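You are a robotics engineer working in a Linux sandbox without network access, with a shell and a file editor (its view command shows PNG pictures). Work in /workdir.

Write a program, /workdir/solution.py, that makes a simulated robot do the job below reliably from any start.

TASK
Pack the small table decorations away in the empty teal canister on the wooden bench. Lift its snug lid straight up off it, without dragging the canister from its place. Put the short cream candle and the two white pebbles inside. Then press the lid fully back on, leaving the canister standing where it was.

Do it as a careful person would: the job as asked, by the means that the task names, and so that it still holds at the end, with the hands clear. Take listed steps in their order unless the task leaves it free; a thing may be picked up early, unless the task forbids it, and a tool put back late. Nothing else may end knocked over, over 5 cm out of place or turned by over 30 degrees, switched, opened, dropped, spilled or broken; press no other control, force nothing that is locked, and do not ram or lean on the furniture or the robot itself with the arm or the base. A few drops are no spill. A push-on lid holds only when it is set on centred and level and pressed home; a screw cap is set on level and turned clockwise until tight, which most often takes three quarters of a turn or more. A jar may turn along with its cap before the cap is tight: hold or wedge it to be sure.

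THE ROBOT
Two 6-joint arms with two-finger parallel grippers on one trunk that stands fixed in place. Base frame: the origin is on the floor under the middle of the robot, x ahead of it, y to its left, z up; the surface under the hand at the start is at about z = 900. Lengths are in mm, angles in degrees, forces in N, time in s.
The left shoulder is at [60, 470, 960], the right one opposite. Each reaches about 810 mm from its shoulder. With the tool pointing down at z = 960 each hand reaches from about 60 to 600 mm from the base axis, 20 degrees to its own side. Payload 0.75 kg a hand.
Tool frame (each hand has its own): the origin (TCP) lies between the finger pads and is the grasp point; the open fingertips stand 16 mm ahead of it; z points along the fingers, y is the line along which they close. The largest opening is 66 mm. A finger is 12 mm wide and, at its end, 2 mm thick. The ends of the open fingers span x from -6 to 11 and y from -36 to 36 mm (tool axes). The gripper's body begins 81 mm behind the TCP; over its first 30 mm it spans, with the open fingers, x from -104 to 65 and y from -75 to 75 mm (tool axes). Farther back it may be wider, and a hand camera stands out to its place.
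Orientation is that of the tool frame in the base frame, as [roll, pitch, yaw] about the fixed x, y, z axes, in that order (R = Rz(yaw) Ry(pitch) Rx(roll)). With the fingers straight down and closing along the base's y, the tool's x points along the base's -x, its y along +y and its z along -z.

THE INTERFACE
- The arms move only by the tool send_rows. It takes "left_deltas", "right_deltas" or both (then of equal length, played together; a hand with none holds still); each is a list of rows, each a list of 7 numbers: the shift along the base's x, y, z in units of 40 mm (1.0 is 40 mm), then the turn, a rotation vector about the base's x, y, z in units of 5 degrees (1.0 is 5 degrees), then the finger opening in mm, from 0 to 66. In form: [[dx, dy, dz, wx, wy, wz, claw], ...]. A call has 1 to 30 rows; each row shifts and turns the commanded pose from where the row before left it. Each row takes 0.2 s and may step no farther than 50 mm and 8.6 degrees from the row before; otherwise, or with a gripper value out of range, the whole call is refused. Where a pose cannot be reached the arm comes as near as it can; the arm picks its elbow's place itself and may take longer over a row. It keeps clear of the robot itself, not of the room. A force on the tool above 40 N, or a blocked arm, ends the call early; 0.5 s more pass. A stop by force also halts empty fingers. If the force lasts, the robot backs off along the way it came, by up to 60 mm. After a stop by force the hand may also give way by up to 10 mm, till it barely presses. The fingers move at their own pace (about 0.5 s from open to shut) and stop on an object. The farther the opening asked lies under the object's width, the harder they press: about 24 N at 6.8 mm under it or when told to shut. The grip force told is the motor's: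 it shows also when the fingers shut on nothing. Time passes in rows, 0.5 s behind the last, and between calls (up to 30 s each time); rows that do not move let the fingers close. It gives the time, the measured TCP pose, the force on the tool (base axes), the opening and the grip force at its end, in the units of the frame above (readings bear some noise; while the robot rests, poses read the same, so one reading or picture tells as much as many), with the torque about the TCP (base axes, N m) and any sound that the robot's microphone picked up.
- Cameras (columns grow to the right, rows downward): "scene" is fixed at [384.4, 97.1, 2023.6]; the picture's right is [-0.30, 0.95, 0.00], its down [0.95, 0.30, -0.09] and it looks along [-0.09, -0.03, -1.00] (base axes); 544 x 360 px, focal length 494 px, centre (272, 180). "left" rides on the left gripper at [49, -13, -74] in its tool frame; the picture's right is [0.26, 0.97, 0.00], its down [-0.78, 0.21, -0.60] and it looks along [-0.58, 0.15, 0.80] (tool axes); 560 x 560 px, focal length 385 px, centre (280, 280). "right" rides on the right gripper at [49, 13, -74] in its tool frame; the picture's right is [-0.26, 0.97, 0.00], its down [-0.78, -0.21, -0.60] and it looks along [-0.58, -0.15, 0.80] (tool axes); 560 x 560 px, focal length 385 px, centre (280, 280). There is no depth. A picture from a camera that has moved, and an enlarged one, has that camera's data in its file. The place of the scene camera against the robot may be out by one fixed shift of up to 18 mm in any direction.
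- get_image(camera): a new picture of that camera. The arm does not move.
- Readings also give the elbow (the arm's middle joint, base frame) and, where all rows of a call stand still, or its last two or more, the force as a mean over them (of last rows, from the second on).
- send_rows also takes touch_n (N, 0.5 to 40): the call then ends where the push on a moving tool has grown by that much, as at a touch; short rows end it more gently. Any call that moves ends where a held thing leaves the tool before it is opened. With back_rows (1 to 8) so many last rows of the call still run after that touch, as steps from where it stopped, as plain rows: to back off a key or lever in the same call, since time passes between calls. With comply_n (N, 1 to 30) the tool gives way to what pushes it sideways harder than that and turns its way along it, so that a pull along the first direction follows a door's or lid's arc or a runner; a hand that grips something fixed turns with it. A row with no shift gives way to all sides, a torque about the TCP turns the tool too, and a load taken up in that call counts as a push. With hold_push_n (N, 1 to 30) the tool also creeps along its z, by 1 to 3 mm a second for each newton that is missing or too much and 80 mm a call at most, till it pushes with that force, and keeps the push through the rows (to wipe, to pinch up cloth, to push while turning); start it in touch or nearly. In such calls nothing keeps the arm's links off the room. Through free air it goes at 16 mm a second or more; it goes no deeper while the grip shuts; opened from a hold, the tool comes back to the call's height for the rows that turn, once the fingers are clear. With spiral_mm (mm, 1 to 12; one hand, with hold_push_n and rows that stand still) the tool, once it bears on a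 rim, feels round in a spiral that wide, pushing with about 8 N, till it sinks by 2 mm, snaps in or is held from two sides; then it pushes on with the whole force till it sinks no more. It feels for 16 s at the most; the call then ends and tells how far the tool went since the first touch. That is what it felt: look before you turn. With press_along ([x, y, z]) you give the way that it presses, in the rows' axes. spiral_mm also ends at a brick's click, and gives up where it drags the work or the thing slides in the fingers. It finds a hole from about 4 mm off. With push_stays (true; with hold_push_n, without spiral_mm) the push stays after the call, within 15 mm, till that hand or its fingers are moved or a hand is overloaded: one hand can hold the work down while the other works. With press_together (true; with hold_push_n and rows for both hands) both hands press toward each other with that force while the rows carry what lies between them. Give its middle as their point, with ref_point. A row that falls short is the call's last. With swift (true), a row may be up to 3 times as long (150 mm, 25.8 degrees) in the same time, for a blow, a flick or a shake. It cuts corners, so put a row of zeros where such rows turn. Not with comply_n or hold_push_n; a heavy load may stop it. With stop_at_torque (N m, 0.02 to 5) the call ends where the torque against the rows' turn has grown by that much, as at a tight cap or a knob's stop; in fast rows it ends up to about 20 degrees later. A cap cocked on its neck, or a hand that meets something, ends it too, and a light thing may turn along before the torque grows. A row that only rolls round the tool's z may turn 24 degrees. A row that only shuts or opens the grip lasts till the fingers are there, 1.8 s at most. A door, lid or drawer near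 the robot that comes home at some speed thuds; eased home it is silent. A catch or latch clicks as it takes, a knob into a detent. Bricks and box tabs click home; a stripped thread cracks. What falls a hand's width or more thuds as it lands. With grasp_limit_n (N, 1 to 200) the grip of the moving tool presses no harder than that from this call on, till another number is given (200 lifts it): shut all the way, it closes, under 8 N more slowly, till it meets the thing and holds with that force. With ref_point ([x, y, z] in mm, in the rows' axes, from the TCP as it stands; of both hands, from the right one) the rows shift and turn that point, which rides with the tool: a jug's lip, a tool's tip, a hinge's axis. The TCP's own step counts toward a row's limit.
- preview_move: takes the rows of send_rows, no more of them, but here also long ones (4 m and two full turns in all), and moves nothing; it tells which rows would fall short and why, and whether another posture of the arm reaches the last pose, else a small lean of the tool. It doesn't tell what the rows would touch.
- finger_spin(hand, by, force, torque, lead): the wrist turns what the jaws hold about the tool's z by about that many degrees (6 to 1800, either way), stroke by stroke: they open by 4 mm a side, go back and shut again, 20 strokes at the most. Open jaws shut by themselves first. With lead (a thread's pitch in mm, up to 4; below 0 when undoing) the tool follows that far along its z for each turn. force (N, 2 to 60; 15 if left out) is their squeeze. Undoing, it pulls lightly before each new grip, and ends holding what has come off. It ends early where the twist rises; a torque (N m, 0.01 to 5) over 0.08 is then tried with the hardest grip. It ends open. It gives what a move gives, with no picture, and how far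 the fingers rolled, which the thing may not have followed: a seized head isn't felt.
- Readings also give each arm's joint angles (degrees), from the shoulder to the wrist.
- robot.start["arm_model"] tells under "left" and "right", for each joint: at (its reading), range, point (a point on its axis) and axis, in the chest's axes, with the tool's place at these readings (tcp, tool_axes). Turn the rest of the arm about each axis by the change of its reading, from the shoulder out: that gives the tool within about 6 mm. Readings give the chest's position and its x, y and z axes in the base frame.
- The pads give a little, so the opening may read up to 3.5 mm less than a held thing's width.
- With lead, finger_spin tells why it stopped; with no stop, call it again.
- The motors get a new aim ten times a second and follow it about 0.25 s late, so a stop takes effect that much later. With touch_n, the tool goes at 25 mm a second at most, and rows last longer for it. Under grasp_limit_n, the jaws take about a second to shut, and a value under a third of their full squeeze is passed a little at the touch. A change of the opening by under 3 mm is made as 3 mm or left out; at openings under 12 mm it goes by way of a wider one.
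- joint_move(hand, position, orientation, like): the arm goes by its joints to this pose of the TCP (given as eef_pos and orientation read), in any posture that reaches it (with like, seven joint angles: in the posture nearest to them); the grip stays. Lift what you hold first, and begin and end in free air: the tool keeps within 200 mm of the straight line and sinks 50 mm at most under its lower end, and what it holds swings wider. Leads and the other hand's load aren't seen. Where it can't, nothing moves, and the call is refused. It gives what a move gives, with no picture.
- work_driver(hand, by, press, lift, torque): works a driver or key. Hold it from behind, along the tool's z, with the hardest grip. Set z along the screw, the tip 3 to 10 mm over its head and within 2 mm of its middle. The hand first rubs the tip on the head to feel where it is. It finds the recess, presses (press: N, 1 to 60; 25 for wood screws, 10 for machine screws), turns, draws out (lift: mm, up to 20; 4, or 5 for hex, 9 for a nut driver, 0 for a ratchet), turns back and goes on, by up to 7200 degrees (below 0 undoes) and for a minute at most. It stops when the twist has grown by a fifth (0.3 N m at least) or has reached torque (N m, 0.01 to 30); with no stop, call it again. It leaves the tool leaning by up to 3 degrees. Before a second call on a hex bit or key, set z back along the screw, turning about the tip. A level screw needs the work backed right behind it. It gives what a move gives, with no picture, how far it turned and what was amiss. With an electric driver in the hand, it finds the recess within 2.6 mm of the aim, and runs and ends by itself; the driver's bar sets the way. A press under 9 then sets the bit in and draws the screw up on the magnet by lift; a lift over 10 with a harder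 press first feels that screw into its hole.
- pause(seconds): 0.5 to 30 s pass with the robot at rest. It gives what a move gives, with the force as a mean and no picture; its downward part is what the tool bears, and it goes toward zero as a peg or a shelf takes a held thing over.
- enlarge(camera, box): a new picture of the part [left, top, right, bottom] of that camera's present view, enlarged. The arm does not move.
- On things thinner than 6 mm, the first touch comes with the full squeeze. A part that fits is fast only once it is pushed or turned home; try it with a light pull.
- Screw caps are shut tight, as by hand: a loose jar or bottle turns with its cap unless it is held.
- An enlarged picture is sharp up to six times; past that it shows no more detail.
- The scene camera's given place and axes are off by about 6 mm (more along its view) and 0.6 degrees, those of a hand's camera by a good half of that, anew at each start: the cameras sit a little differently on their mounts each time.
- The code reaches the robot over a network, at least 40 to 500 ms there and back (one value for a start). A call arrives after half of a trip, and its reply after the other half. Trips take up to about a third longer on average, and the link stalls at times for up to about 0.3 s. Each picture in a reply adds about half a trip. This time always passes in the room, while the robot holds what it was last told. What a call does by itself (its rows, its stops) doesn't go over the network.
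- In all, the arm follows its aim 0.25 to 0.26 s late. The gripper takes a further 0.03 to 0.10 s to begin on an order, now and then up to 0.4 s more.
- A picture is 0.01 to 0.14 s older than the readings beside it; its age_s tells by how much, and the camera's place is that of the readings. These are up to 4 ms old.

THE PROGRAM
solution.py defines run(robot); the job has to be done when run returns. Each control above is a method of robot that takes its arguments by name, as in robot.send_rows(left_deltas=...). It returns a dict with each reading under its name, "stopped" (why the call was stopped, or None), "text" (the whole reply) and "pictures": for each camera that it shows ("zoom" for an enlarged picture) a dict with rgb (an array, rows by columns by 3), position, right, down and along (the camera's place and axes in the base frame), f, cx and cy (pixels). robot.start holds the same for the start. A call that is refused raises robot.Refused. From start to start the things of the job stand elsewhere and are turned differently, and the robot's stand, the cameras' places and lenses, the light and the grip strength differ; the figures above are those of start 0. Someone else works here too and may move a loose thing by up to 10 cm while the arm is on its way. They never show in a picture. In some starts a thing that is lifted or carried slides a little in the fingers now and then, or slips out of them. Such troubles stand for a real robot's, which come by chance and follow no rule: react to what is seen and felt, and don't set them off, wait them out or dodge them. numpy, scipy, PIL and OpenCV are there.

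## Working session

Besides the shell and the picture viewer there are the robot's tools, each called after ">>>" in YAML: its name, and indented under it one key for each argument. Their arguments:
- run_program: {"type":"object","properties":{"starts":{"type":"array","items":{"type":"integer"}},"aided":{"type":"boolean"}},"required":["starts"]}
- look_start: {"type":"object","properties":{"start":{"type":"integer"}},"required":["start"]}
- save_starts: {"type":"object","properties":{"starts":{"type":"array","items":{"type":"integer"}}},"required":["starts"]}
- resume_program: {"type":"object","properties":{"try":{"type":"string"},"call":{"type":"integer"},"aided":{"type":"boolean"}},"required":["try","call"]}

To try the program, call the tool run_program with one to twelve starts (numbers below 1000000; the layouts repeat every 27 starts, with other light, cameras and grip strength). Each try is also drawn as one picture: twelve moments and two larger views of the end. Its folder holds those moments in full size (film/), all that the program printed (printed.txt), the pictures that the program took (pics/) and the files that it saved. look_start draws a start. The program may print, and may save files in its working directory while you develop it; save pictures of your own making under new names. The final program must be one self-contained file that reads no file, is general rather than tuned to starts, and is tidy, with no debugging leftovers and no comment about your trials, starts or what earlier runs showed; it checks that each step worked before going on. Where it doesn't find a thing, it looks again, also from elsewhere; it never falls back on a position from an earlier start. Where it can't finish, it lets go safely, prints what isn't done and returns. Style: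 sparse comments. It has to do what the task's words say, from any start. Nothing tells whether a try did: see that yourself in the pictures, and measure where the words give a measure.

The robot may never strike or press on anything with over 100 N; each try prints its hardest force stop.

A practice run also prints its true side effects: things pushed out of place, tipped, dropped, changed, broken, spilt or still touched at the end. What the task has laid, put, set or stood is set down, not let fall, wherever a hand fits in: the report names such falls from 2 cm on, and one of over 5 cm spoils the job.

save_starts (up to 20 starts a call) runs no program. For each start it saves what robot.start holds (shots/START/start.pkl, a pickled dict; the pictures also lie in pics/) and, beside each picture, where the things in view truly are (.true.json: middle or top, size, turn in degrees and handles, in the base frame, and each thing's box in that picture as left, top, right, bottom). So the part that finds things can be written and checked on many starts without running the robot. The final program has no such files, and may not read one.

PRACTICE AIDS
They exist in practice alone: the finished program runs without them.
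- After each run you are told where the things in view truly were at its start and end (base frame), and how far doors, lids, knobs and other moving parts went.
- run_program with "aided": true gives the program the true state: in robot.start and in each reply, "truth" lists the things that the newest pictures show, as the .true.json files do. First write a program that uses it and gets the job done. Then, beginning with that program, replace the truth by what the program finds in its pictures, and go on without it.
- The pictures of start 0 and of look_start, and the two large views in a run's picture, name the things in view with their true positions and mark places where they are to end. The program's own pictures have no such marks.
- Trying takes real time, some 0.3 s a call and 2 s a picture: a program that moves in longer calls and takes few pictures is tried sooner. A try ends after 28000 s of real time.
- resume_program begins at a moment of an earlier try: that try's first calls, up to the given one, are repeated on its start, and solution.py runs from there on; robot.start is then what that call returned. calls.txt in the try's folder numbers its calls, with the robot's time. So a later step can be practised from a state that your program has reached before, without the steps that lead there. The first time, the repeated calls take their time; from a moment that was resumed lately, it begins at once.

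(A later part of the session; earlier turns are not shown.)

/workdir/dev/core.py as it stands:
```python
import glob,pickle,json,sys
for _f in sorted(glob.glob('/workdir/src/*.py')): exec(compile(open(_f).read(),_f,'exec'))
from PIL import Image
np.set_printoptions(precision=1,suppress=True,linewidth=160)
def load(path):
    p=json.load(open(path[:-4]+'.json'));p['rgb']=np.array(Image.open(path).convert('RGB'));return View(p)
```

>>> run_program:
  starts: [0,3,15,1]
  aided: true

```text
start 0: the program ran to its end; ended at 328 s after 216 calls; force stops 0; side effects: none; picture: runs/018_start0/film.png
truly, at the start (base frame, mm): canister middle [418.0, -47.0, 967.0], turned 51.0 degrees; candle middle [466.0, 338.0, 934.0], turned -105.0 degrees; pebble middle [391.0, 198.0, 910.0], turned 38.0 degrees; pebble middle [310.0, 74.0, 911.0], turned 123.0 degrees; ramekin middle [590.0, -500.0, 923.0], turned -90.0 degrees; dip dish middle [580.0, 620.0, 915.0], turned -90.0 degrees; sponge middle [590.0, -630.0, 916.0]; dinner plate middle [650.0, 420.0, 912.0], turned -90.0 degrees
truly, at the end (base frame, mm): canister middle [417.0, -48.0, 967.0], turned 51.0 degrees; candle middle [466.0, 338.0, 934.0], turned -105.0 degrees; pebble middle [391.0, 198.0, 910.0], turned 38.0 degrees; pebble middle [310.0, 74.0, 911.0], turned 123.0 degrees; ramekin middle [590.0, -500.0, 923.0], turned -90.0 degrees; dip dish middle [580.0, 620.0, 915.0], turned -90.0 degrees; sponge middle [590.0, -630.0, 916.0]; dinner plate middle [650.0, 420.0, 912.0], turned -90.0 degrees; lid middle [417.0, -48.0, 1043.0], turned 71.0 degrees
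1 dhold [-0.8 -0.4  1. ] tilt [-0.1 -0.1  0. ]  reg[-0.1  0.   0. ]
 208.1    lower to [ 414.7  -42.3 1078.4] off [ 1.   0.7 -1.8] 1098.7 1095.6 1093.1 1089.7 1087.1 1084.0 1076.6
 209.0    >> ['heard: snap']  p [ 415.5  -41.8 1072.5] w 19.7
 209.9    press from [ 415.7  -41.6 1076.6] moved [-0.4 -0.2 -4.3] 1072.5 1072.3
 212.2 set_grip 66 -> 66.0 z1071.7
 214.2   sight#18 right lid [ 417.8  -40.7 1022.6] m0.93 d [ 0.9  0.8 -0.3] reg[-0.1 -0.  -0. ]
 221.7 survey canister [417.2 -41.  900. ] m0.00 | lid [ 417.2  -41.  1021. ] m0.91
 228.2   sight#19 right lid [ 418.1  -41.  1022. ] m0.96 d [0.9 0.  1. ] reg[-0.1  0.1  0. ]
 231.1   sight#20 right lid [ 417.3  -40.7 1022.5] m0.96 d [-0.7  0.3  0.5] reg[-0. -0. -0.]
 239.5    lower to [ 415.7  -42.  1072.3] off [0.1 0.4 0.6] 1093.6 1090.8 1084.5 1082.4 1076.3 1072.9
 241.0 set_grip 0 -> 19.7 z1072.1
 242.6    >> ['heard: pop']  p [ 416.3  -42.7 1085.4] w 19.7
 245.6 pick right lid w19.7 c0.0 p[ 416.6  -41.9 1113.7] swing-10 lean25
 245.6 place c0.6 p[ 395.9 -231.9  949.5] swing-0 lean25
 250.5   held#21 lid [ 398.  -231.   926.9] m0.91 dhold [-0.6 -0.4  0.3] tilt [-0.3 -0.7  0.2]  reg[ 0.  0. -0.]
 258.0    lower to [ 395.5 -231.3  948.5] off [0.3 0.8 0.8] 972.5 967.7 964.8 960.5 957.5 952.3 949.4
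 260.5 set_grip 38 -> 37.7 z949.4
 266.4 survey canister [416.8 -42.5 900. ] m1.00 | lid [ 396.9 -230.4  900. ] m0.96
 273.8   sight#22 right canister [416.5 -42.5 903.3] m1.00 d [-0.3 -0.1  3.3] reg[-0.  0. -0.]
 276.0   sight#23 right canister [416.1 -42.  903.2] m1.00 d [-0.4  0.5 -0.1] reg[ 0.   0.  -0.1]
 280.7   sight#24 right lid [ 397.7 -229.8  899.2] m0.95 d [ 0.8  0.5 -0.8] reg[-0. -0.  0.]
 283.5   sight#25 right lid [ 396.7 -230.8  899.8] m0.96 d [-0.9 -0.9  0.7] reg[ 0.1  0.1 -0. ]
 292.6    lower to [ 394.8 -231.6  949.6] off [ 0.9 -0.4  0.7] 974.0 969.7 965.4 961.7 957.4 952.4 950.3
 294.1 set_grip 0 -> 19.7 z949.3
 298.6 pick right lid w19.7 c0.0 p[ 395.9 -232.3  992. ] swing-10 lean25
 303.6   held#26 lid [ 415.3  -39.2 1058.5] m0.91 dhold [-1.2 -0.4  0.7] tilt [ 0.1 -0.2 -0. ]  reg[-0. -0.  0.]
 313.6    lower to [ 413.9  -43.1 1078.8] off [ 0.  -0.1 -0. ] 1099.4 1098.1 1093.0 1090.4 1087.2 1085.8 1081.7 1078.8
 315.4    >> ['heard: snap']  p [ 414.4  -43.  1072.9] w 19.7
 316.4    press from [ 413.9  -43.2 1078.8] moved [ 0.5  0.2 -6. ] 1073.8 1072.9 1072.7
 318.5 set_grip 66 -> 65.8 z1072.8
 320.5   sight#27 right lid [ 417.3  -41.3 1023.1] m0.96 d [1. 1. 0.] reg[-0. -0.  0.]
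END t 328.3 cpu 39

start 3: the program ran to its end; ended at 344 s after 227 calls; force stops 0; side effects: none; picture: runs/018_start3/film.png
truly, at the start (base frame, mm): canister middle [415.0, -9.0, 967.0], turned 157.0 degrees; candle middle [388.0, 309.0, 934.0], turned 169.0 degrees; pebble middle [411.0, 238.0, 910.0], turned -39.0 degrees; pebble middle [420.0, 115.0, 911.0], turned -40.0 degrees; ramekin middle [590.0, -450.0, 923.0], turned -90.0 degrees; sponge middle [590.0, -580.0, 916.0]; dip dish middle [580.0, 670.0, 915.0], turned -90.0 degrees; dinner plate middle [650.0, 470.0, 912.0], turned -90.0 degrees
truly, at the end (base frame, mm): canister middle [414.0, -12.0, 967.0], turned 157.0 degrees; candle middle [388.0, 309.0, 934.0], turned 169.0 degrees; pebble middle [411.0, 238.0, 910.0], turned -39.0 degrees; pebble middle [420.0, 115.0, 911.0], turned -40.0 degrees; ramekin middle [590.0, -450.0, 923.0], turned -90.0 degrees; sponge middle [590.0, -580.0, 916.0]; dip dish middle [580.0, 670.0, 915.0], turned -90.0 degrees; dinner plate middle [650.0, 470.0, 912.0], turned -90.0 degrees
 0.4 -0.2]  reg[ 0.  -0.1 -0.3]
 216.4    lower to [ 407.9  -12.6 1077.7] off [ 0.8  1.1 -1.4] 1092.4 1090.1 1088.1 1085.2 1083.7 1076.2
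 218.4    >> ['heard: snap']  p [ 408.3  -11.6 1072.2] w 19.6
 219.3    press from [ 408.7  -11.5 1076.2] moved [-0.4 -0.1 -4.3] 1072.8 1072.2 1071.9
 220.9 set_grip 66 -> 66.0 z1072.0
 222.8   sight#18 right lid [ 410.7   -9.5 1022.9] m0.92 d [ 0.8  0.6 -0. ] reg[-0.1 -0.1  0.1]
 231.1 survey canister [411.2  -9.3 900. ] m0.00 | lid [ 411.2   -9.3 1021. ] m1.00
 237.4   sight#19 right lid [ 410.4  -10.3 1022.4] m0.95 d [-0.8 -1.   1.4] reg[ 0.  0. -0.]
 240.0   sight#20 right lid [ 410.1  -10.3 1022.9] m0.95 d [-0.3 -0.1  0.5] reg[0. 0. 0.]
 249.5    lower to [ 408.2  -12.7 1072.4] off [ 0.5 -0.5 -1.2] 1096.4 1089.9 1085.9 1083.7 1080.3 1075.1 1071.2
 251.1 set_grip 0 -> 19.6 z1070.6
 252.6    >> ['heard: pop']  p [ 409.2  -13.2 1085.3] w 19.6
 255.7 pick right lid w19.6 c0.0 p[ 409.2  -12.4 1113.2] swing0 lean30
 255.7 place c0.4 p[ 409.  -200.9  947.7] swing-0 lean30
 260.6   held#21 lid [ 412.3 -198.4  927.1] m0.72 dhold [-0.7 -0.   0.8] tilt [-0.3  0.8  0.2]  reg[-0.1 -0.1  0. ]
 273.2    lower to [ 407.4 -201.6  946.9] off [0.2 0.6 1. ] 972.7 968.3 964.4 960.8 957.4 954.0 950.7 948.5 948.3 948.1 948.1 948.0
 275.7 set_grip 38 -> 37.5 z947.9
 282.1 survey canister [410.7 -10.8 900. ] m0.96 | lid [ 411.6 -199.2  900. ] m1.00
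 289.4   sight#22 right canister [409.5 -12.5 902.1] m1.00 d [-1.1 -1.7  2.1] reg[0.  0.1 0. ]
 291.7   sight#23 right canister [409.7 -11.7 902.5] m1.00 d [0.2 0.9 0.4] reg[-0. -0. -0.]
 296.6   sight#24 right lid [ 411.6 -198.1  899.1] m0.96 d [-0.   1.2 -0.9] reg[ 0.  -0.2  0. ]
 299.1   sight#25 right lid [ 410.5 -199.3  900.4] m0.96 d [-1.1 -1.3  1.3] reg[ 0.1  0.1 -0. ]
 309.5    lower to [ 408.1 -201.2  949.9] off [ 0.2  0.3 -1.2] 973.1 968.8 963.5 961.2 957.7 953.8 951.3 948.6
 311.1 set_grip 0 -> 19.6 z948.2
 315.7 pick right lid w19.6 c0.0 p[ 407.5 -201.6  990.6] swing-0 lean30
 320.7   held#26 lid [ 409.5   -9.  1057.2] m0.74 dhold [-0.1 -0.3  1. ] tilt [-0.1  0.4  0. ]  reg[-0.  0.  0.]
 329.7    lower to [ 407.3  -14.4 1077.2] off [ 1.2  0.2 -1.4] 1096.6 1093.6 1090.9 1088.5 1085.2 1084.9 1075.8
 331.6    >> ['heard: snap']  p [ 408.   -13.6 1071.4] w 19.6
 332.5    press from [ 408.4  -14.3 1075.8] moved [-0.5  0.5 -4.5] 1072.5 1071.4 1071.3
 334.3 set_grip 66 -> 65.8 z1071.5
 336.2   sight#27 right lid [ 410.7  -10.8 1023.6] m0.96 d [0.5 0.4 0.9] reg[-0. -0. -0.]
END t 344.2 cpu 38

start 15: the program ran to its end; ended at 347 s after 227 calls; force stops 0; side effects: none; picture: runs/018_start15/film.png
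truly, at the start (base frame, mm): canister middle [338.0, -116.0, 967.0], turned -165.0 degrees; candle middle [417.0, 99.0, 934.0], turned -123.0 degrees; pebble middle [351.0, 71.0, 910.0], turned 40.0 degrees; pebble middle [435.0, 214.0, 911.0], turned -167.0 degrees; lid middle [338.0, -116.0, 1043.0], turned -165.0 degrees; ramekin middle [590.0, -550.0, 923.0], turned -90.0 degrees; dip dish middle [580.0, 570.0, 915.0], turned -90.0 degrees; fifth drink can ring pull middle [595.0, 702.0, 1014.0], turned to -0.0 degrees (shut 0.0, open 100.0); drink can middle [590.0, 700.0, 958.0], turned -70.0 degrees; sponge middle [590.0, -680.0, 916.0]; dinner plate middle [650.0, 370.0, 912.0], turned -90.0 degrees
truly, at the end (base frame, mm): canister middle [338.0, -116.0, 967.0], turned -165.0 degrees; candle middle [417.0, 99.0, 934.0], turned -123.0 degrees; pebble middle [351.0, 71.0, 910.0], turned 40.0 degrees; pebble middle [435.0, 214.0, 911.0], turned -167.0 degrees; lid middle [338.0, -116.0, 1043.0], turned 163.0 degrees; dip dish middle [580.0, 570.0, 915.0], turned -90.0 degrees; ramekin middle [590.0, -550.0, 923.0], turned -90.0 degrees; fifth drink can ring pull middle [595.0, 702.0, 1014.0], turned to -0.0 degrees (shut 0.0, open 100.0); drink can middle [590.0, 700.0, 958.0], turned -70.0 degrees; dinner plate middle [650.0, 370.0, 912.0], turned -90.0 degrees; sponge middle [590.0, -680.0, 916.0]
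truly, parts that move: fifth drink can ring pull turns from 0 (shut) to 100 (open) degrees: -0 at the start, -0 to -0 on the way, -0 at the end

 218.7    lower to [ 344.  -126.1 1078.8] off [ 0.5 -0.2 -0.4] 1098.4 1095.6 1093.0 1089.8 1087.3 1084.1 1081.1 1078.4
 220.7    >> ['heard: snap']  p [ 344.5 -125.7 1072.5] w 19.6
 221.7    press from [ 344.5 -126.3 1078.4] moved [-0.   0.5 -5.8] 1073.8 1072.5 1072.6
 223.5 set_grip 66 -> 66.0 z1072.7
 225.6   sight#18 right lid [ 343.2 -127.7 1022.6] m1.00 d [ 0.2  0.4 -0. ] reg[-0. -0.  0.]
 231.7 survey canister [ 343.7 -127.1  900. ] m0.00 | lid [ 343.7 -127.1 1021. ] m0.97
 237.6   sight#19 right lid [ 343.8 -127.2 1022.3] m1.00 d [ 0.1 -0.1  1.3] reg[-0.1 -0.  -0. ]
 240.5   sight#20 right lid [ 342.9 -127.8 1023.2] m1.00 d [-0.8 -0.5  0.9] reg[ 0.  0. -0.]
 250.7    lower to [ 344.6 -125.7 1072.8] off [ 0.7 -0.7 -0. ] 1101.2 1096.7 1091.4 1086.5 1082.3 1077.2 1072.8
 252.3    >> ['heard: pop']  p [ 344.8 -126.6 1073.8] w 19.6
 252.3 set_grip 0 -> 19.6 z1073.8
 257.6 pick right lid w19.6 c0.0 p[ 344.7 -125.4 1113.5] swing-0 lean-0
 257.6 place c0.6 p[ 345.6 -316.2  950.6] swing0 lean0
 263.2   held#21 lid [ 345.8 -316.2  928.5] m1.00 dhold [-0.1 -0.  -0.8] tilt [-0.6  0.3  0. ]  reg[-0.  0. -0.]
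 277.0    lower to [ 345.  -315.9  948.8] off [ 0.7 -0.1  1.4] 975.5 971.3 966.8 962.4 960.2 957.2 952.4 950.2 950.1 950.1 950.1 950.2
 279.7 set_grip 38 -> 37.5 z950.4
 285.0 survey canister [ 343.9 -127.7  900. ] m1.00 | lid [ 345.4 -317.4  900. ] m1.00
 291.7   sight#22 right canister [ 342.3 -128.5  902.9] m1.00 d [-1.5 -0.8  2.9] reg[0.1 0.  0. ]
 294.3   sight#23 right canister [ 342.5 -128.3  902.8] m1.00 d [ 0.2  0.1 -0.2] reg[0. 0. 0.]
 298.8   sight#24 right lid [ 344.3 -316.6  900.3] m1.00 d [-1.1  0.8  0.3] reg[ 0.1 -0.1 -0.1]
 301.7   sight#25 right lid [ 344.2 -317.2  900.6] m1.00 d [-0.1 -0.6  0.3] reg[ 0.1  0.  -0. ]
 311.7    lower to [ 346.3 -315.6  950.2] off [-0.4 -0.3  0.6] 976.3 971.3 967.3 963.9 959.0 954.8 950.7
 313.3 set_grip 0 -> 19.6 z949.1
 318.0 pick right lid w19.6 c0.0 p[ 346.7 -316.7  991.7] swing10 lean0
 323.1   held#26 lid [ 342.3 -128.4 1057.7] m1.00 dhold [-0.1 -0.3  0.5] tilt [-0.1  0.3 -0. ]  reg[-0. -0.  0.]
 335.0    lower to [ 343.6 -126.6 1077.8] off [-1.1  0.2 -2.2] 1098.0 1094.1 1091.0 1089.1 1086.5 1085.3 1079.7 1079.0 1075.5
 336.1    >> ['heard: snap']  p [ 343.5 -125.9 1072.1] w 19.6
 337.1    press from [ 342.5 -126.3 1075.5] moved [ 1.1  0.4 -3.5] 1072.1 1072.1
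 338.9 set_grip 66 -> 65.8 z1072.3
 341.0   sight#27 right lid [ 343.1 -126.5 1022.7] m1.00 d [ 1.   1.6 -0.4] reg[-0. -0.  0.]
END t 347.1 cpu 38

start 1: the program ran to its end; ended at 322 s after 226 calls; force stops 0; side effects: none; picture: runs/018_start1/film.png
truly, at the start (base frame, mm): canister middle [460.0, -49.0, 967.0], turned -162.0 degrees; candle middle [567.0, 165.0, 934.0], turned 51.0 degrees; pebble middle [546.0, 86.0, 910.0], turned 38.0 degrees; pebble middle [488.0, 114.0, 911.0], turned -174.0 degrees
truly, at the end (base frame, mm): canister middle [457.0, -49.0, 967.0], turned -162.0 degrees; candle middle [567.0, 165.0, 934.0], turned 51.0 degrees; pebble middle [546.0, 86.0, 910.0], turned 38.0 degrees; pebble middle [488.0, 114.0, 911.0], turned -174.0 degrees
.4 1051.7] m0.75 dhold [-0.7 -0.5  0.2] tilt [ 0.1  0.7 -0. ]  reg[-0.   0.  -0.1]
 205.7    >> ['heard: snap']  p [ 441.6  -52.6 1073.2] w 19.7
 205.7    lower to [ 442.3  -53.9 1078.4] off [-0.7  1.3 -5.2] 1106.5 1100.1 1098.6 1098.7 1092.8 1087.3 1083.8 1082.7 1081.0 1079.7 1073.2
 206.6    press from [ 441.6  -52.6 1073.2] moved [-0.3 -0.4 -0.3] 1072.9
 208.9    >> ['heard: pop']  p [ 440.5  -52.7 1073.9] w 65.9
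 208.9 set_grip 66 -> 65.9 z1073.9
Trying again the lid did not snap on
 217.2 survey canister [443.4 -51.8 900. ] m0.00 | lid [ 443.4  -51.8 1021. ] m1.00
 223.2   sight#18 right lid [ 443.   -51.9 1024.2] m0.97 d [-0.4 -0.1  3.2] reg[ 0.  0. -0.]
 225.9   sight#19 right lid [ 443.   -51.7 1024.4] m0.95 d [0.  0.2 0.2] reg[-0. -0.  0.]
 233.4    lower to [ 440.6  -53.5 1073.9] off [ 1.  -0.7 -0. ] 1095.8 1089.5 1086.2 1080.9 1078.5 1073.9
 234.8 set_grip 0 -> 19.7 z1074.2
 239.3 pick right lid w19.7 c0.0 p[ 441.7  -52.4 1114.2] swing-10 lean30
 239.3 place c0.1 p[ 442.3 -242.3  949.8] swing-0 lean30
 244.1   held#20 lid [ 443.9 -238.6  927.5] m0.75 dhold [-0.6 -0.1  0.7] tilt [-0.2  0.3  0.1]  reg[ 0.1 -0.  -0. ]
 252.0    lower to [ 441.2 -242.5  949.1] off [-0.1  0.7  0.8] 975.9 970.6 966.2 962.1 958.6 955.8 953.2 949.9
 254.7 set_grip 38 -> 37.8 z950.0
 260.7 survey canister [444.  -52.4 900. ] m0.99 | lid [ 442.6 -241.6  900. ] m1.00
 267.9   sight#21 right canister [442.4 -52.8 902.5] m1.00 d [-1.6 -0.4  2.5] reg[0. 0. 0.]
 270.2   sight#22 right canister [442.8 -52.3 902.8] m0.94 d [0.4 0.5 0.3] reg[-0.  0.  0.]
 275.9   sight#23 right lid [ 443.1 -240.9  899.8] m0.97 d [ 0.5  0.8 -0.2] reg[-0.  -0.  -0.1]
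 278.6   sight#24 right lid [ 442.7 -241.1  900. ] m0.96 d [-0.4 -0.2  0.2] reg[0. 0. 0.]
 288.0    lower to [ 440.4 -243.   949.5] off [ 0.   0.3 -0.7] 972.4 969.3 964.3 960.6 956.1 953.5 953.2 948.8
 289.4 set_grip 0 -> 19.7 z947.6
 293.8 pick right lid w19.7 c0.0 p[ 439.9 -244.1  990.4] swing10 lean30
 298.7   held#25 lid [ 444.9  -49.3 1052.3] m0.79 dhold [-0.2 -0.3  0.2] tilt [-0.1  0.7  0. ]  reg[-0. -0. -0.]
 308.2    lower to [ 438.7  -54.6 1076.4] off [ 1.7  0.6 -3.9] 1099.7 1090.8 1097.5 1092.3 1084.4 1085.1 1084.2 1083.9 1072.5
 310.1    >> ['heard: snap']  p [ 439.5  -53.6 1069.6] w 19.7
 311.0    >> ['heard: pop']  p [ 438.3  -53.6 1071.7] w 19.7
 311.0    press from [ 440.4  -54.  1072.5] moved [-2.1  0.4 -0.8] 1070.7 1069.6 1071.7
 313.3 set_grip 66 -> 65.9 z1072.3
Trying again the lid did not snap on
END t 321.7 cpu 36
```

```bash
cd /workdir/dev; cat > a16.py <<'E'
from core import *
np.set_printoptions(precision=2,suppress=True)
def moves(d):
    f=open(d+'/moves.pkl','rb');L=[]
    while True:
        try: L.append(pickle.load(f))
        except EOFError: return L
if __name__=='__main__':
  for d in sys.argv[1:]:
    L=moves(d)
    for side in ('right','left'):
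      for name,sel in (('step',lambda l:l['n']==1),('long',lambda l:l['n']>3)):
        M=[l for l in L if sel(l) and l['side']==side]
        if len(M)<4: continue
        E=np.array([l['err'] for l in M]); need=np.array([l['bias']+l['goal']-l['q'] for l in M]);W=np.array([l['way'] for l in M])
        print(d[-12:],side[0],name,len(M),'rms',np.sqrt((E**2).mean(0)),'max',abs(E).max(0),' need+',np.array([np.median(need[W[:,j]>0,j]) if (W[:,j]>0).any() else 0 for j in range(6)]),'need-',np.array([np.median(need[W[:,j]<0,j]) if (W[:,j]<0).any() else 0 for j in range(6)]))
E
python3 a16.py ../runs/018_start*; grep -h "Trying\|lower to" ../runs/018_start*/printed.txt | grep "107[5-9]\.\|Trying" | cut -c1-170; grep -A14 "^ 298.7" ../runs/018_start1/trace.txt
```

```text
s/018_start0 r step 87 rms [0.56 0.48 0.93] max [1.37 1.19 4.68]  need+ [ 0.15 -0.96  0.37 -0.19  0.    0.2 ] need- [ 0.27 -0.76  0.31  0.01 -0.21  0.43]
s/018_start0 r long 47 rms [0.98 0.98 2.69] max [2.42 2.37 6.81]  need+ [ 0.14 -0.97  0.44 -0.15 -0.13 -0.11] need- [ 0.27 -0.49  0.19 -0.01 -0.14  0.23]
s/018_start1 r step 101 rms [0.79 0.79 1.98] max [2.09 2.68 5.22]  need+ [ 0.16 -0.97  0.26 -0.19 -0.25  0.14] need- [ 0.13 -0.42  0.47 -0.2  -0.22  0.18]
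s/018_start1 r long 47 rms [1.71 1.46 3.79] max [3.72 5.03 7.91]  need+ [ 0.17 -1.02  0.26 -0.17 -0.27  0.28] need- [ 0.26 -0.26  0.21 -0.05 -0.24  0.11]
/018_start15 r step 97 rms [0.61 0.43 0.92] max [1.66 1.11 2.51]  need+ [ 0.06 -0.63  0.08 -0.06  0.   -0.15] need- [ 0.07 -0.41  0.   -0.   -0.1   0.33]
/018_start15 r long 48 rms [1.02 0.92 2.69] max [2.56 2.42 5.78]  need+ [ 0.03 -0.59  0.1  -0.19 -0.02  0.03] need- [ 0.07 -0.22 -0.26  0.02 -0.09  0.28]
s/018_start3 r step 96 rms [0.68 0.54 1.36] max [2.18 1.43 4.42]  need+ [ 0.18 -0.68  0.14 -0.29  0.37  0.61] need- [ 0.23 -0.82  0.06 -0.23 -0.08  0.5 ]
s/018_start3 r long 49 rms [1.   0.99 2.99] max [2.63 2.65 7.5 ]  need+ [ 0.24 -0.69  0.14 -0.31 -0.19  0.23] need- [ 0.3  -0.39 -0.   -0.1  -0.22  0.49]
  25.3    lower to [ 416.2  -41.9 1073.1] off [-0.2  0.2 -1.6] 1096.2 1092.6 1088.4 1084.4 1080.5 1076.9 1071.4
  99.8    lower to [ 415.   -42.1 1077.1] off [ 0.5 -0.2  0.2] 1096.7 1094.1 1091.7 1087.8 1085.9 1086.2 1077.3
 132.8    lower to [ 415.9  -41.6 1072.8] off [ 0.3  0.5 -0.4] 1096.9 1093.3 1088.5 1085.4 1080.0 1076.5 1072.4
 208.1    lower to [ 414.7  -42.3 1078.4] off [ 1.   0.7 -1.8] 1098.7 1095.6 1093.1 1089.7 1087.1 1084.0 1076.6
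 239.5    lower to [ 415.7  -42.  1072.3] off [0.1 0.4 0.6] 1093.6 1090.8 1084.5 1082.4 1076.3 1072.9
 313.6    lower to [ 413.9  -43.1 1078.8] off [ 0.  -0.1 -0. ] 1099.4 1098.1 1093.0 1090.4 1087.2 1085.8 1081.7 1078.8
  22.3    lower to [ 442.5  -53.7 1072.5] off [-0.2 -0.3 -2.6] 1092.8 1089.8 1088.2 1084.8 1080.6 1077.4 1069.9
  98.7    lower to [ 440.9  -53.7 1078.3] off [-0.8  1.2 -2.1] 1106.0 1100.2 1093.7 1095.6 1094.5 1089.5 1081.8 1080.9 1083.1 1076.2
 130.4    lower to [ 442.4  -53.9 1073. ] off [ 0.5 -0.5 -0.6] 1094.9 1087.4 1089.5 1084.4 1080.1 1075.8 1072.4
 205.7    lower to [ 442.3  -53.9 1078.4] off [-0.7  1.3 -5.2] 1106.5 1100.1 1098.6 1098.7 1092.8 1087.3 1083.8 1082.7 1081.0 1079.7 1073.2
Trying again the lid did not snap on
 233.4    lower to [ 440.6  -53.5 1073.9] off [ 1.  -0.7 -0. ] 1095.8 1089.5 1086.2 1080.9 1078.5 1073.9
 308.2    lower to [ 438.7  -54.6 1076.4] off [ 1.7  0.6 -3.9] 1099.7 1090.8 1097.5 1092.3 1084.4 1085.1 1084.2 1083.9 1072.5
Trying again the lid did not snap on
  24.8    lower to [ 344.8 -124.7 1073.3] off [-0.8  0.3 -0.2] 1100.2 1095.1 1085.7 1084.7 1079.3 1073.1
 105.6    lower to [ 344.4 -125.6 1077.8] off [ 0.5  0.1 -1.2] 1097.7 1093.9 1092.0 1089.8 1086.2 1085.1 1080.7 1076.7
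 137.3    lower to [ 345.1 -125.2 1073.4] off [ 0.4 -0.6  0.2] 1101.6 1096.9 1092.2 1086.6 1081.1 1078.6 1073.6
 218.7    lower to [ 344.  -126.1 1078.8] off [ 0.5 -0.2 -0.4] 1098.4 1095.6 1093.0 1089.8 1087.3 1084.1 1081.1 1078.4
 250.7    lower to [ 344.6 -125.7 1072.8] off [ 0.7 -0.7 -0. ] 1101.2 1096.7 1091.4 1086.5 1082.3 1077.2 1072.8
 335.0    lower to [ 343.6 -126.6 1077.8] off [-1.1  0.2 -2.2] 1098.0 1094.1 1091.0 1089.1 1086.5 1085.3 1079.7 1079.0 1075.5
  25.9    lower to [ 409.2  -11.  1072.3] off [ 0.6 -0.2  1. ] 1096.2 1087.1 1086.1 1083.9 1075.0 1075.1 1073.3
 105.8    lower to [ 408.5  -11.2 1078.2] off [ 0.  -0.4  0.9] 1101.4 1096.5 1093.4 1090.2 1086.4 1083.8 1079.1
 137.1    lower to [ 408.2  -12.4 1071.7] off [-1.5 -2.4  0.5] 1094.7 1092.3 1084.9 1082.3 1076.8 1072.3
 216.4    lower to [ 407.9  -12.6 1077.7] off [ 0.8  1.1 -1.4] 1092.4 1090.1 1088.1 1085.2 1083.7 1076.2
 249.5    lower to [ 408.2  -12.7 1072.4] off [ 0.5 -0.5 -1.2] 1096.4 1089.9 1085.9 1083.7 1080.3 1075.1 1071.2
 329.7    lower to [ 407.3  -14.4 1077.2] off [ 1.2  0.2 -1.4] 1096.6 1093.6 1090.9 1088.5 1085.2 1084.9 1075.8
 298.7 r p[ 441.8  -51.2 1100.1] F[5.1 4.1 7.5] w19.7 lean29.0 way[ 1  1  1 -1 -1  1] bias[ 0.3 -0.3  0.2 -0.2 -0.5  0.6] 
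 300.5 r p[ 438.2  -55.1 1101.1] F[19.  20.6 11. ] w19.7 lean30.5 way[ 1 -1  1 -1 -1  1] bias[ 0.3 -1.   0.5 -0.3 -0.4  0.3] 
 301.4 r p[ 437.3  -55.7 1099.7] F[20.2 21.4 10.8] w19.7 lean30.5 way[ 1 -1  1 -1 -1  1] bias[ 0.3 -0.8  0.3 -0.2 -0.3  0.2] 
 302.2 r p[ 438.2  -54.7 1090.8] F[3.4 3.2 7.6] w19.7 lean30.2 way[ 1  1  1 -1 -1  1] bias[ 0.2 -0.6  0.2 -0.2 -0.3  0.1] 
 303.1 r p[ 438.7  -54.  1097.5] F[-2.1 -1.6 -9.2] w19.7 lean30.9 way[ 1 -1 -1 -1 -1  1] bias[ 0.2 -0.6 -0.3 -0.1  0.   0.1] 
 303.9 r p[ 437.   -54.7 1092.3] F[19.1 21.5  9.7] w19.7 lean30.5 way[ 1 -1  1 -1 -1  1] bias[ 0.3 -0.6  0.2 -0.3 -0.1  0.1] 
 304.8 r p[ 438.1  -53.9 1084.4] F[2.6 4.6 7.4] w19.7 lean29.8 way[ 1  1  1 -1 -1  1] bias[ 0.2 -0.5  0.2 -0.4 -0.1  0.3] 
 305.6 r p[ 438.   -56.4 1085.1] F[18.4 20.8  9.9] w19.7 lean30.4 way[-1 -1  1 -1 -1  1] bias[ 0.2 -0.8  0.4 -0.4 -0.4  0.4] 
 306.5 r p[ 439.5  -57.4 1084.2] F[-1.4  0.1  6.7] w19.7 lean30.6 way[-1  1  1 -1 -1  1] bias[ 0.2 -0.5 -0.  -0.3 -0.2  0.5] 
 307.4 r p[ 440.3  -56.  1083.9] F[ 3.9  3.5 13.9] w19.7 lean31.0 way[ 1  1  1 -1 -1  1] bias[ 0.4 -0.2 -0.3 -0.3 -0.   0.2] 
 308.2 r p[ 440.4  -54.  1072.5] F[ 1.1 -0.7  7.2] w19.7 lean29.9 way[ 1  1  1 -1 -1  1] bias[ 0.5  0.  -0.3 -0.3  0.2  0.1] 
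 309.2 r p[ 439.6  -54.1 1070.7] F[-0.2 -0.3  8.1] w19.7 lean29.6 way[0 1 1 0 1 0] bias[ 0.5 -0.3 -0.1 -0.2  0.1  0.1] 
 310.1 r p[ 439.5  -53.6 1069.6] F[ 1.2  0.9 10.6] w19.7 lean29.5 way[0 1 1 0 1 0] bias[ 0.5 -0.3 -0.1 -0.2  0.1  0.1] ['heard: snap']
 311.0 r p[ 438.3  -53.6 1071.7] F[-12.6 -15.4 -11. ] w19.7 lean29.4 way[0 0 0 0 0 0] bias[ 0.5 -0.3 -0.1 -0.2  0.1  0.1] ['heard: pop']
 313.3 r p[ 438.2  -53.4 1072.3] F[1.9 1.9 1.7] w65.9 lean29.4 way[0 0 0 0 0 0] bias[ 0.5 -0.3 -0.1 -0.2  0.1  0.1] 
```

```bash
cd /workdir; cat dev/mk.sh; wc -l src/*.py; cat src/0_head.py src/1_view.py src/2_shapes.py
```

```text
#!/bin/sh
cd /workdir; if [ "$1" = final ]; then cat src/*.py > solution.py; else cat src/*.py dev/dbg.py > solution.py; fi; python3 -c "import ast;ast.parse(open('solution.py').read())"; wc -l solution.py
   57 src/0_head.py
  128 src/1_view.py
  167 src/2_shapes.py
  310 src/3_arm.py
   51 src/4_scene.py
  152 src/5_plan.py
  282 src/6_job.py
 1147 total
"""Pack the candle and the two pebbles into the teal canister and press its lid back on.

The scene camera gives a map of the bench's grain. Each hand picture is matched to that map, which tells
where the hand truly is. All places below are in the map's frame, in mm and degrees.
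"""
from dataclasses import dataclass, field, replace
from itertools import product

import cv2
import numpy as np
from scipy.ndimage import gaussian_filter1d, median_filter
from scipy.optimize import least_squares
from scipy.spatial.transform import Rotation

BENCH_Z = 900.0
UP = np.array([0.0, 0.0, 1.0])


class Setback(Exception):
    """A step did not go as meant."""


def norm(v):
    return float(np.linalg.norm(v))


def about(axis, degrees):
    return Rotation.from_euler(axis, degrees, degrees=True).as_matrix()


def turn(vector):
    return Rotation.from_rotvec(vector, degrees=True).as_matrix()


def rotvec(matrix):
    return Rotation.from_matrix(matrix).as_rotvec(degrees=True)


def heading(degrees):
    return np.array([np.cos(np.radians(degrees)), np.sin(np.radians(degrees)), 0.0])


def bearing(v):
    return np.degrees(np.arctan2(v[..., 1], v[..., 0]))


def slant(v):
    """Angle of unit vectors to the vertical, up or down."""
    return np.degrees(np.arccos(np.minimum(abs(v[..., 2]), 1)))


def at_height(p, z):
    return np.array([p[0], p[1], z], float)


def apart(a, b):
    return np.hypot(a[..., 0] - b[..., 0], a[..., 1] - b[..., 1])

class View:
    """A picture and its camera's pose; pixel (0, 0) is the middle of the first pixel."""

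    def __init__(self, picture, position=None, axes=None):
        self.picture = picture
        self.rgb = np.ascontiguousarray(picture["rgb"])
        self.f = picture["f"]
        self.middle = np.array([picture["cx"], picture["cy"]]) - 0.5
        self.position = np.array(picture["position"] if position is None else position, float)
        self.axes = np.array([picture[k] for k in ("right", "down", "along")]).T if axes is None else axes
        self.clear = np.ones(self.rgb.shape[:2], np.uint8)

    def moved(self, position, axes=None):
        return View(self.picture, position, self.axes if axes is None else axes)

    def project(self, points):
        d = (np.asarray(points, float) - self.position) @ self.axes
        return self.middle + self.f * d[..., :2] / np.maximum(d[..., 2:], 1e-3)

    def sees(self, points, margin=0):
        uv = self.project(points)
        return np.all((uv >= margin) & (uv <= np.array(self.rgb.shape[1::-1]) - 1 - margin), axis=-1)

    def rays(self, uv):
        xy = (np.asarray(uv, float) - self.middle) / self.f
        return np.concatenate([xy, np.ones_like(xy[..., :1])], -1) @ self.axes.T

    def on_level(self, uv, z):
        d = self.rays(uv)
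        return self.position + d * (z - self.position[2]) / np.minimum(d[..., 2:], -1e-3)

    def hide(self, points):
        """Marks the part of the picture that a convex solid covers."""
        uv = np.clip(self.project(points), -3000, 3000).astype(np.int32)
        cv2.fillConvexPoly(self.clear, cv2.convexHull(uv), 0)


def sample(image, uv):
    uv = np.clip(uv, -9, 2000).astype(np.float32)
    return cv2.remap(image, uv[..., 0], uv[..., 1], cv2.INTER_LINEAR)


def disc(radius):
    return cv2.getStructuringElement(cv2.MORPH_ELLIPSE, (2 * radius + 1, 2 * radius + 1))


def opened(mask, radius):
    return cv2.morphologyEx(mask.astype(np.uint8), cv2.MORPH_OPEN, disc(radius))


def closed(mask, radius):
    return cv2.morphologyEx(mask.astype(np.uint8), cv2.MORPH_CLOSE, disc(radius))


def is_wood(rgb):
    r, g, b = np.moveaxis(rgb.astype(np.float32), -1, 0)
    return (r > g) & (g > 0.97 * b) & (r > 85) & (g > 0.6 * r)


class Bench:
    """The bench's grain from above, a pixel to the millimetre."""

    CORNER, SHAPE = np.array([200, -640]), (500, 1240)

    def __init__(self, views):
        x, y = np.indices(self.SHAPE) + self.CORNER[:, None, None]
        self.points = np.stack([x, y, np.full(self.SHAPE, BENCH_Z)], -1)
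        self.grain = np.zeros(self.SHAPE, np.float32)
        for view in views:
            inside = view.sees(self.points, 6)
            self.grain[inside] = self.grain_of(self.plan(view))[0][inside]

    def plan(self, view):
        pixels_per_mm = view.f / max(view.position[2] - BENCH_Z, 50)
        rgb = cv2.GaussianBlur(view.rgb, (0, 0), 0.3 * pixels_per_mm) if pixels_per_mm > 1.5 else view.rgb
        return sample(rgb, view.project(self.points))

    @staticmethod
    def grain_of(rgb):
        wood = cv2.erode(closed(is_wood(cv2.GaussianBlur(rgb, (0, 0), 1)), 2), disc(2)).astype(np.float32)
        level = np.log(rgb[..., :2].sum(-1, dtype=np.float32) + 10) * wood
        fine, coarse = (cv2.GaussianBlur(level, (0, 0), s) / (cv2.GaussianBlur(wood, (0, 0), s) + 1e-4) for s in (1, 4))
        return np.clip(fine - coarse, -0.08, 0.08) * wood, wood

    def matches(self, view, reach, half=15):
        """Pairs of places: where the view puts a patch of grain, and where the map has it."""
        grain, wood = self.grain_of(self.plan(view))
        usable = cv2.blur(wood, (2 * half + 1, 2 * half + 1)) > 0.88
        usable &= np.linalg.norm(self.points - view.position, axis=-1) < 3 * (view.position[2] - BENCH_Z)
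        usable[:half] = usable[-half:] = usable[:, :half] = usable[:, -half:] = False
        stride = int(np.clip(np.sqrt(usable.sum() / 450), 5, 16))
        pairs = []
        for i, j in np.argwhere(usable[::stride, ::stride]) * stride:
            a, b = max(i - half - reach, 0), max(j - half - reach, 0)
            score = cv2.matchTemplate(self.grain[a:i + half + reach + 1, b:j + half + reach + 1],
                                      grain[i - half:i + half + 1, j - half:j + half + 1], cv2.TM_CCOEFF_NORMED)
            k, m = np.unravel_index(score.argmax(), score.shape)
            if score[k, m] < 0.45 or not (0 < k < score.shape[0] - 1 and 0 < m < score.shape[1] - 1):
                continue
            before, after = score[[k - 1, k], [m, m - 1]], score[[k + 1, k], [m, m + 1]]
            sharpness = 2 * score[k, m] - before - after
            if sharpness.min() > 0.02:
                pairs.append([(i, j), (a + k + half, b + m + half) + (after - before) / (2 * sharpness)])
        return np.array(pairs, float).reshape(-1, 2, 2) + self.CORNER

    def locate(self, view, pivot, reach):
        """Corrects a hand camera's pose. Gives it with the information matrix of a shift and turn about pivot."""
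        for search, slack in ((reach, 2.5), (7, 1.2), (3, 0.8)):
            pairs = self.matches(view, search)
            if len(pairs) < 20:
                return None
            good = cv2.findHomography(pairs[:, 0].copy(), pairs[:, 1].copy(), cv2.RANSAC, slack, maxIters=4000)[1]
            pairs = pairs[good.ravel() > 0]
            if len(pairs) < 20 or np.linalg.eigvalsh(np.cov(pairs[:, 1].T))[0] < 12 ** 2:
                return None
            uv = view.project(np.c_[pairs[:, 0], np.full(len(pairs), BENCH_Z)])

            def nudged(x):
                return view.moved(pivot + x[:3] + turn(x[3:]) @ (view.position - pivot), turn(x[3:]) @ view.axes)

            fit = least_squares(lambda x: np.r_[(nudged(x).on_level(uv, BENCH_Z)[:, :2] - pairs[:, 1]).ravel(), x / 50],
                                np.zeros(6), loss="soft_l1", f_scale=0.5)
            view, pivot = nudged(fit.x), pivot + fit.x[:3]
        if np.sqrt(np.mean(fit.fun ** 2)) > 0.6 or len(pairs) < 0.5 * len(good):
            return None
        return view, fit.jac.T @ fit.jac * 60 / len(pairs)



def revolved(profile, sides):
    return np.array([r * heading(a) + h * UP for r, h in profile for a in np.arange(sides) * 360 / sides])


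def cool(rgb):
    return rgb @ [-1.0, 0.5, 0.5]


def warm(rgb):
    return -cool(rgb)


def pale(rgb):
    return rgb @ [-1.3, 1.0, 1.0] - 3 * np.maximum(rgb @ [-1.0, 1.0, 0.0], 0)


CAN_HEIGHT, LID_SEAT, KNOB_HEIGHT = 135.0, 121.0, 39.0
CAN = revolved([(53.2, 0), (53.6, CAN_HEIGHT)], 48)

# Each kind as convex solids, with the tone that is higher on the solid than round it.
SHAPES = {
    "canister": [(CAN, cool)],
    "lid": [(revolved([(56, 0), (56, 15.5), (54, 18.5), (35, 23), (7, 26)], 48), cool),
            (revolved([(6, 33), (11, 37.5), (11, 40.5), (7.5, 44)], 24), warm)],
    "candle": [(revolved([(22, -30), (22, 29), (20.5, 30)], 32), pale)],
    "pebble": [(revolved([heading(a)[:2] for a in range(-80, 81, 20)], 20) * [19, 13.5, 10.5], pale)],
}


@dataclass(eq=False)
class Thing:
    """A thing's pose. p is the middle of a decoration, the canister's foot or the lid's lower edge."""

    kind: str
    p: np.ndarray
    axes: np.ndarray = field(default_factory=lambda: np.eye(3))
    size: np.ndarray = field(default_factory=lambda: np.ones(3))
    on_canister: bool = False
    match: float = 0.0

    def shapes(self):
        return [(CAN - UP * LID_SEAT, cool)] * self.on_canister + SHAPES[self.kind]

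    def solids(self):
        return [self.p + (points * self.size) @ self.axes.T for points, _ in self.shapes()]

    def points(self):
        return np.vstack(self.solids())

    def lying(self):
        return slant(self.axes[:, 2]) > 55

    def grip_point(self):
        """The place that the fingertips pass by GRIP_DEPTH."""
        height = KNOB_HEIGHT if self.kind == "lid" else 22 if self.kind == "candle" and not self.lying() else 0
        return self.p + UP * height

    def become(self, other):
        vars(self).update(vars(other))


def silhouette(view, points):
    """Corners of a convex solid's outline, the lengths of its sides and their outward normals."""
    uv = view.project(points)
    corners = uv[cv2.convexHull(uv.astype(np.float32), returnPoints=False)[:, 0]]
    sides = np.roll(corners, -1, 0) - corners
    lengths = np.linalg.norm(sides, axis=1) + 1e-9
    return corners, lengths, sides[:, ::-1] * [1, -1] / lengths[:, None]


def beyond(view, points, uv):
    corners, _, outward = silhouette(view, points)
    return (uv @ outward.T - (corners * outward).sum(1)).max(1)


def outlines(view, thing):
    """For each solid: pixels along its outline, save where another of its tone hides it, their normals, its tone."""
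    solids, tones = thing.solids(), [tone for _, tone in thing.shapes()]
    for solid, tone in zip(solids, tones):
        corners, lengths, outward = silhouette(view, solid)
        way = np.linspace(0, lengths.sum(), 30 if tone is warm else 100, endpoint=False)
        side = np.searchsorted(np.cumsum(lengths), way)
        uv = corners[side] + (way - (np.cumsum(lengths) - lengths)[side])[:, None] * outward[side, ::-1] * [-1, 1]
        shown = np.all([beyond(view, other, uv) > -0.01 for other, its in zip(solids, tones) if its is tone], axis=0)
        yield uv, outward[side], tone, shown


def edges_near(view, uv, outward, tone, shown, reach):
    """The strongest fall in tone within reach (pixels) of each visible point of an outline, and its height."""
    blur = max(1.0, reach / 8)
    offsets = np.arange(-reach - 3 * blur, reach + 3 * blur, 0.5)
    lines = uv[:, None] + offsets[:, None] * outward[:, None]
    clear = cv2.erode(sample(view.clear, lines), np.ones((1, int(12 * blur) | 1)))
    fall = -gaussian_filter1d(tone(sample(view.rgb, lines)), 2 * blur, order=1) * 5 * blur * clear
    best = (fall * np.maximum(1 - 0.5 * (offsets / reach) ** 2, 0)).argmax(1)
    near = abs(np.arange(len(offsets)) - best[:, None]) <= 3 * blur
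    height = (fall * near).max(1)
    peak = (np.maximum(fall - 0.6 * height[:, None], 0) + 1e-9) * near
    shown = shown & (clear[:, len(offsets) // 2] > 0)
    return (uv + (peak @ offsets / peak.sum(1))[:, None] * outward)[shown], height[shown]


def fit(view, thing, reach, rise=0.0, tilt=0.0):
    """The thing, moved so that its outline lies on the picture's edges; match is the share of it that does.

    reach and rise (mm) and tilt (degrees) tell how far its place, height and axis may be off.
    """
    pebble = thing.kind == "pebble"
    play = np.array([reach, reach, rise, tilt, tilt, 90 * (pebble or thing.lying()), 0.04 * pebble, 0.07 * pebble])
    free = play > 0

    def moved(x):
        change = np.zeros(8)
        change[free] = 2.5 * np.tanh(x / 2.5) * play[free]
        return replace(thing, p=thing.p + change[:3], axes=turn(change[3:6]) @ thing.axes, size=1 + np.r_[change[6:], 0])

    def misses(x):
        return np.concatenate([beyond(view, solid, uv) for solid, (uv, _) in zip(moved(x).solids(), edges)])

    def residuals(x):
        miss = misses(x) * 6 / span
        return np.r_[np.sign(miss) * np.sqrt(np.log1p(miss ** 2)) * np.minimum(falls / usual, 1), 0.7 * x]

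    scale = view.f / norm(thing.solids()[-1].mean(0) - view.position)
    slack = max(0.9, 1.1 * scale)
    x = np.zeros(free.sum())
    for span in np.geomspace(max(reach * scale, 3 * slack), 2.5 * slack, 4):
        edges = [edges_near(view, *outline, span) for outline in outlines(view, moved(x))]
        falls = np.concatenate([fall for _, fall in edges])
        if np.sum(falls > 15) < 15:
            return replace(thing, match=0.0)
        usual = max(np.percentile(falls, 70), 15)
        x = least_squares(residuals, x, max_nfev=15).x
    on_edge = (abs(misses(x)) < slack) & (falls > max(15, 0.2 * usual))
    return replace(moved(x), match=on_edge.sum() / max(len(falls), 30 if thing.kind == "canister" else 50))


def blobs(view, tone, height, smallest, largest):
    """Places over the bench where something of that tone and of a radius between these stands out."""
    x, y = np.mgrid[220:700:3, -600:600:3]
    points = np.stack([x, y, np.full(x.shape, BENCH_Z + height)], -1)
    uv = view.project(points)
    level = np.where(sample(view.clear, uv), tone(sample(view.rgb, uv)), -80).astype(np.float32)
    level = cv2.morphologyEx(level, cv2.MORPH_CLOSE, disc(smallest // 6))
    small, large = (cv2.morphologyEx(level, cv2.MORPH_OPEN, disc(r // 3)) for r in (smallest, largest))
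    blob = cv2.GaussianBlur(small - large, (0, 0), smallest / 3)
    peaks = (blob == cv2.dilate(blob, disc(2 * smallest // 3))) & (blob > 15)
    return points[peaks][np.argsort(-blob[peaks])[:6]]


def spot(view, kind, rise=0.0):
    """Things of a kind that may be in a picture, the likeliest first."""
    if kind == "canister":
        guesses = [Thing(kind, at_height(p, BENCH_Z)) for p in blobs(view, cool, 100, 33, 90)]
    elif kind == "lid":
        guesses = [Thing(kind, at_height(p, BENCH_Z + base), on_canister=base > 0)
                   for base, height in ((LID_SEAT, 100), (0, 12)) for p in blobs(view, cool, height, 33, 90)]
    elif kind == "candle":
        poses = [(30, np.eye(3))] + [(22, about("ZY", [yaw, 90])) for yaw in (0, 60, 120)]
        guesses = [Thing(kind, p, axes) for height, axes in poses for p in blobs(view, pale, height, 15, 36)]
    else:
        guesses = [Thing(kind, p) for p in blobs(view, pale, 10.5, 8, 36)]
    reach = 30 if kind in ("canister", "lid") else 14
    found = sorted((fit(view, guess, reach, rise) for guess in guesses), key=lambda thing: -thing.match)
    return [a for k, a in enumerate(found) if a.match > 0.45 and all(apart(a.p, b.p) > 20 for b in found[:k])]
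```

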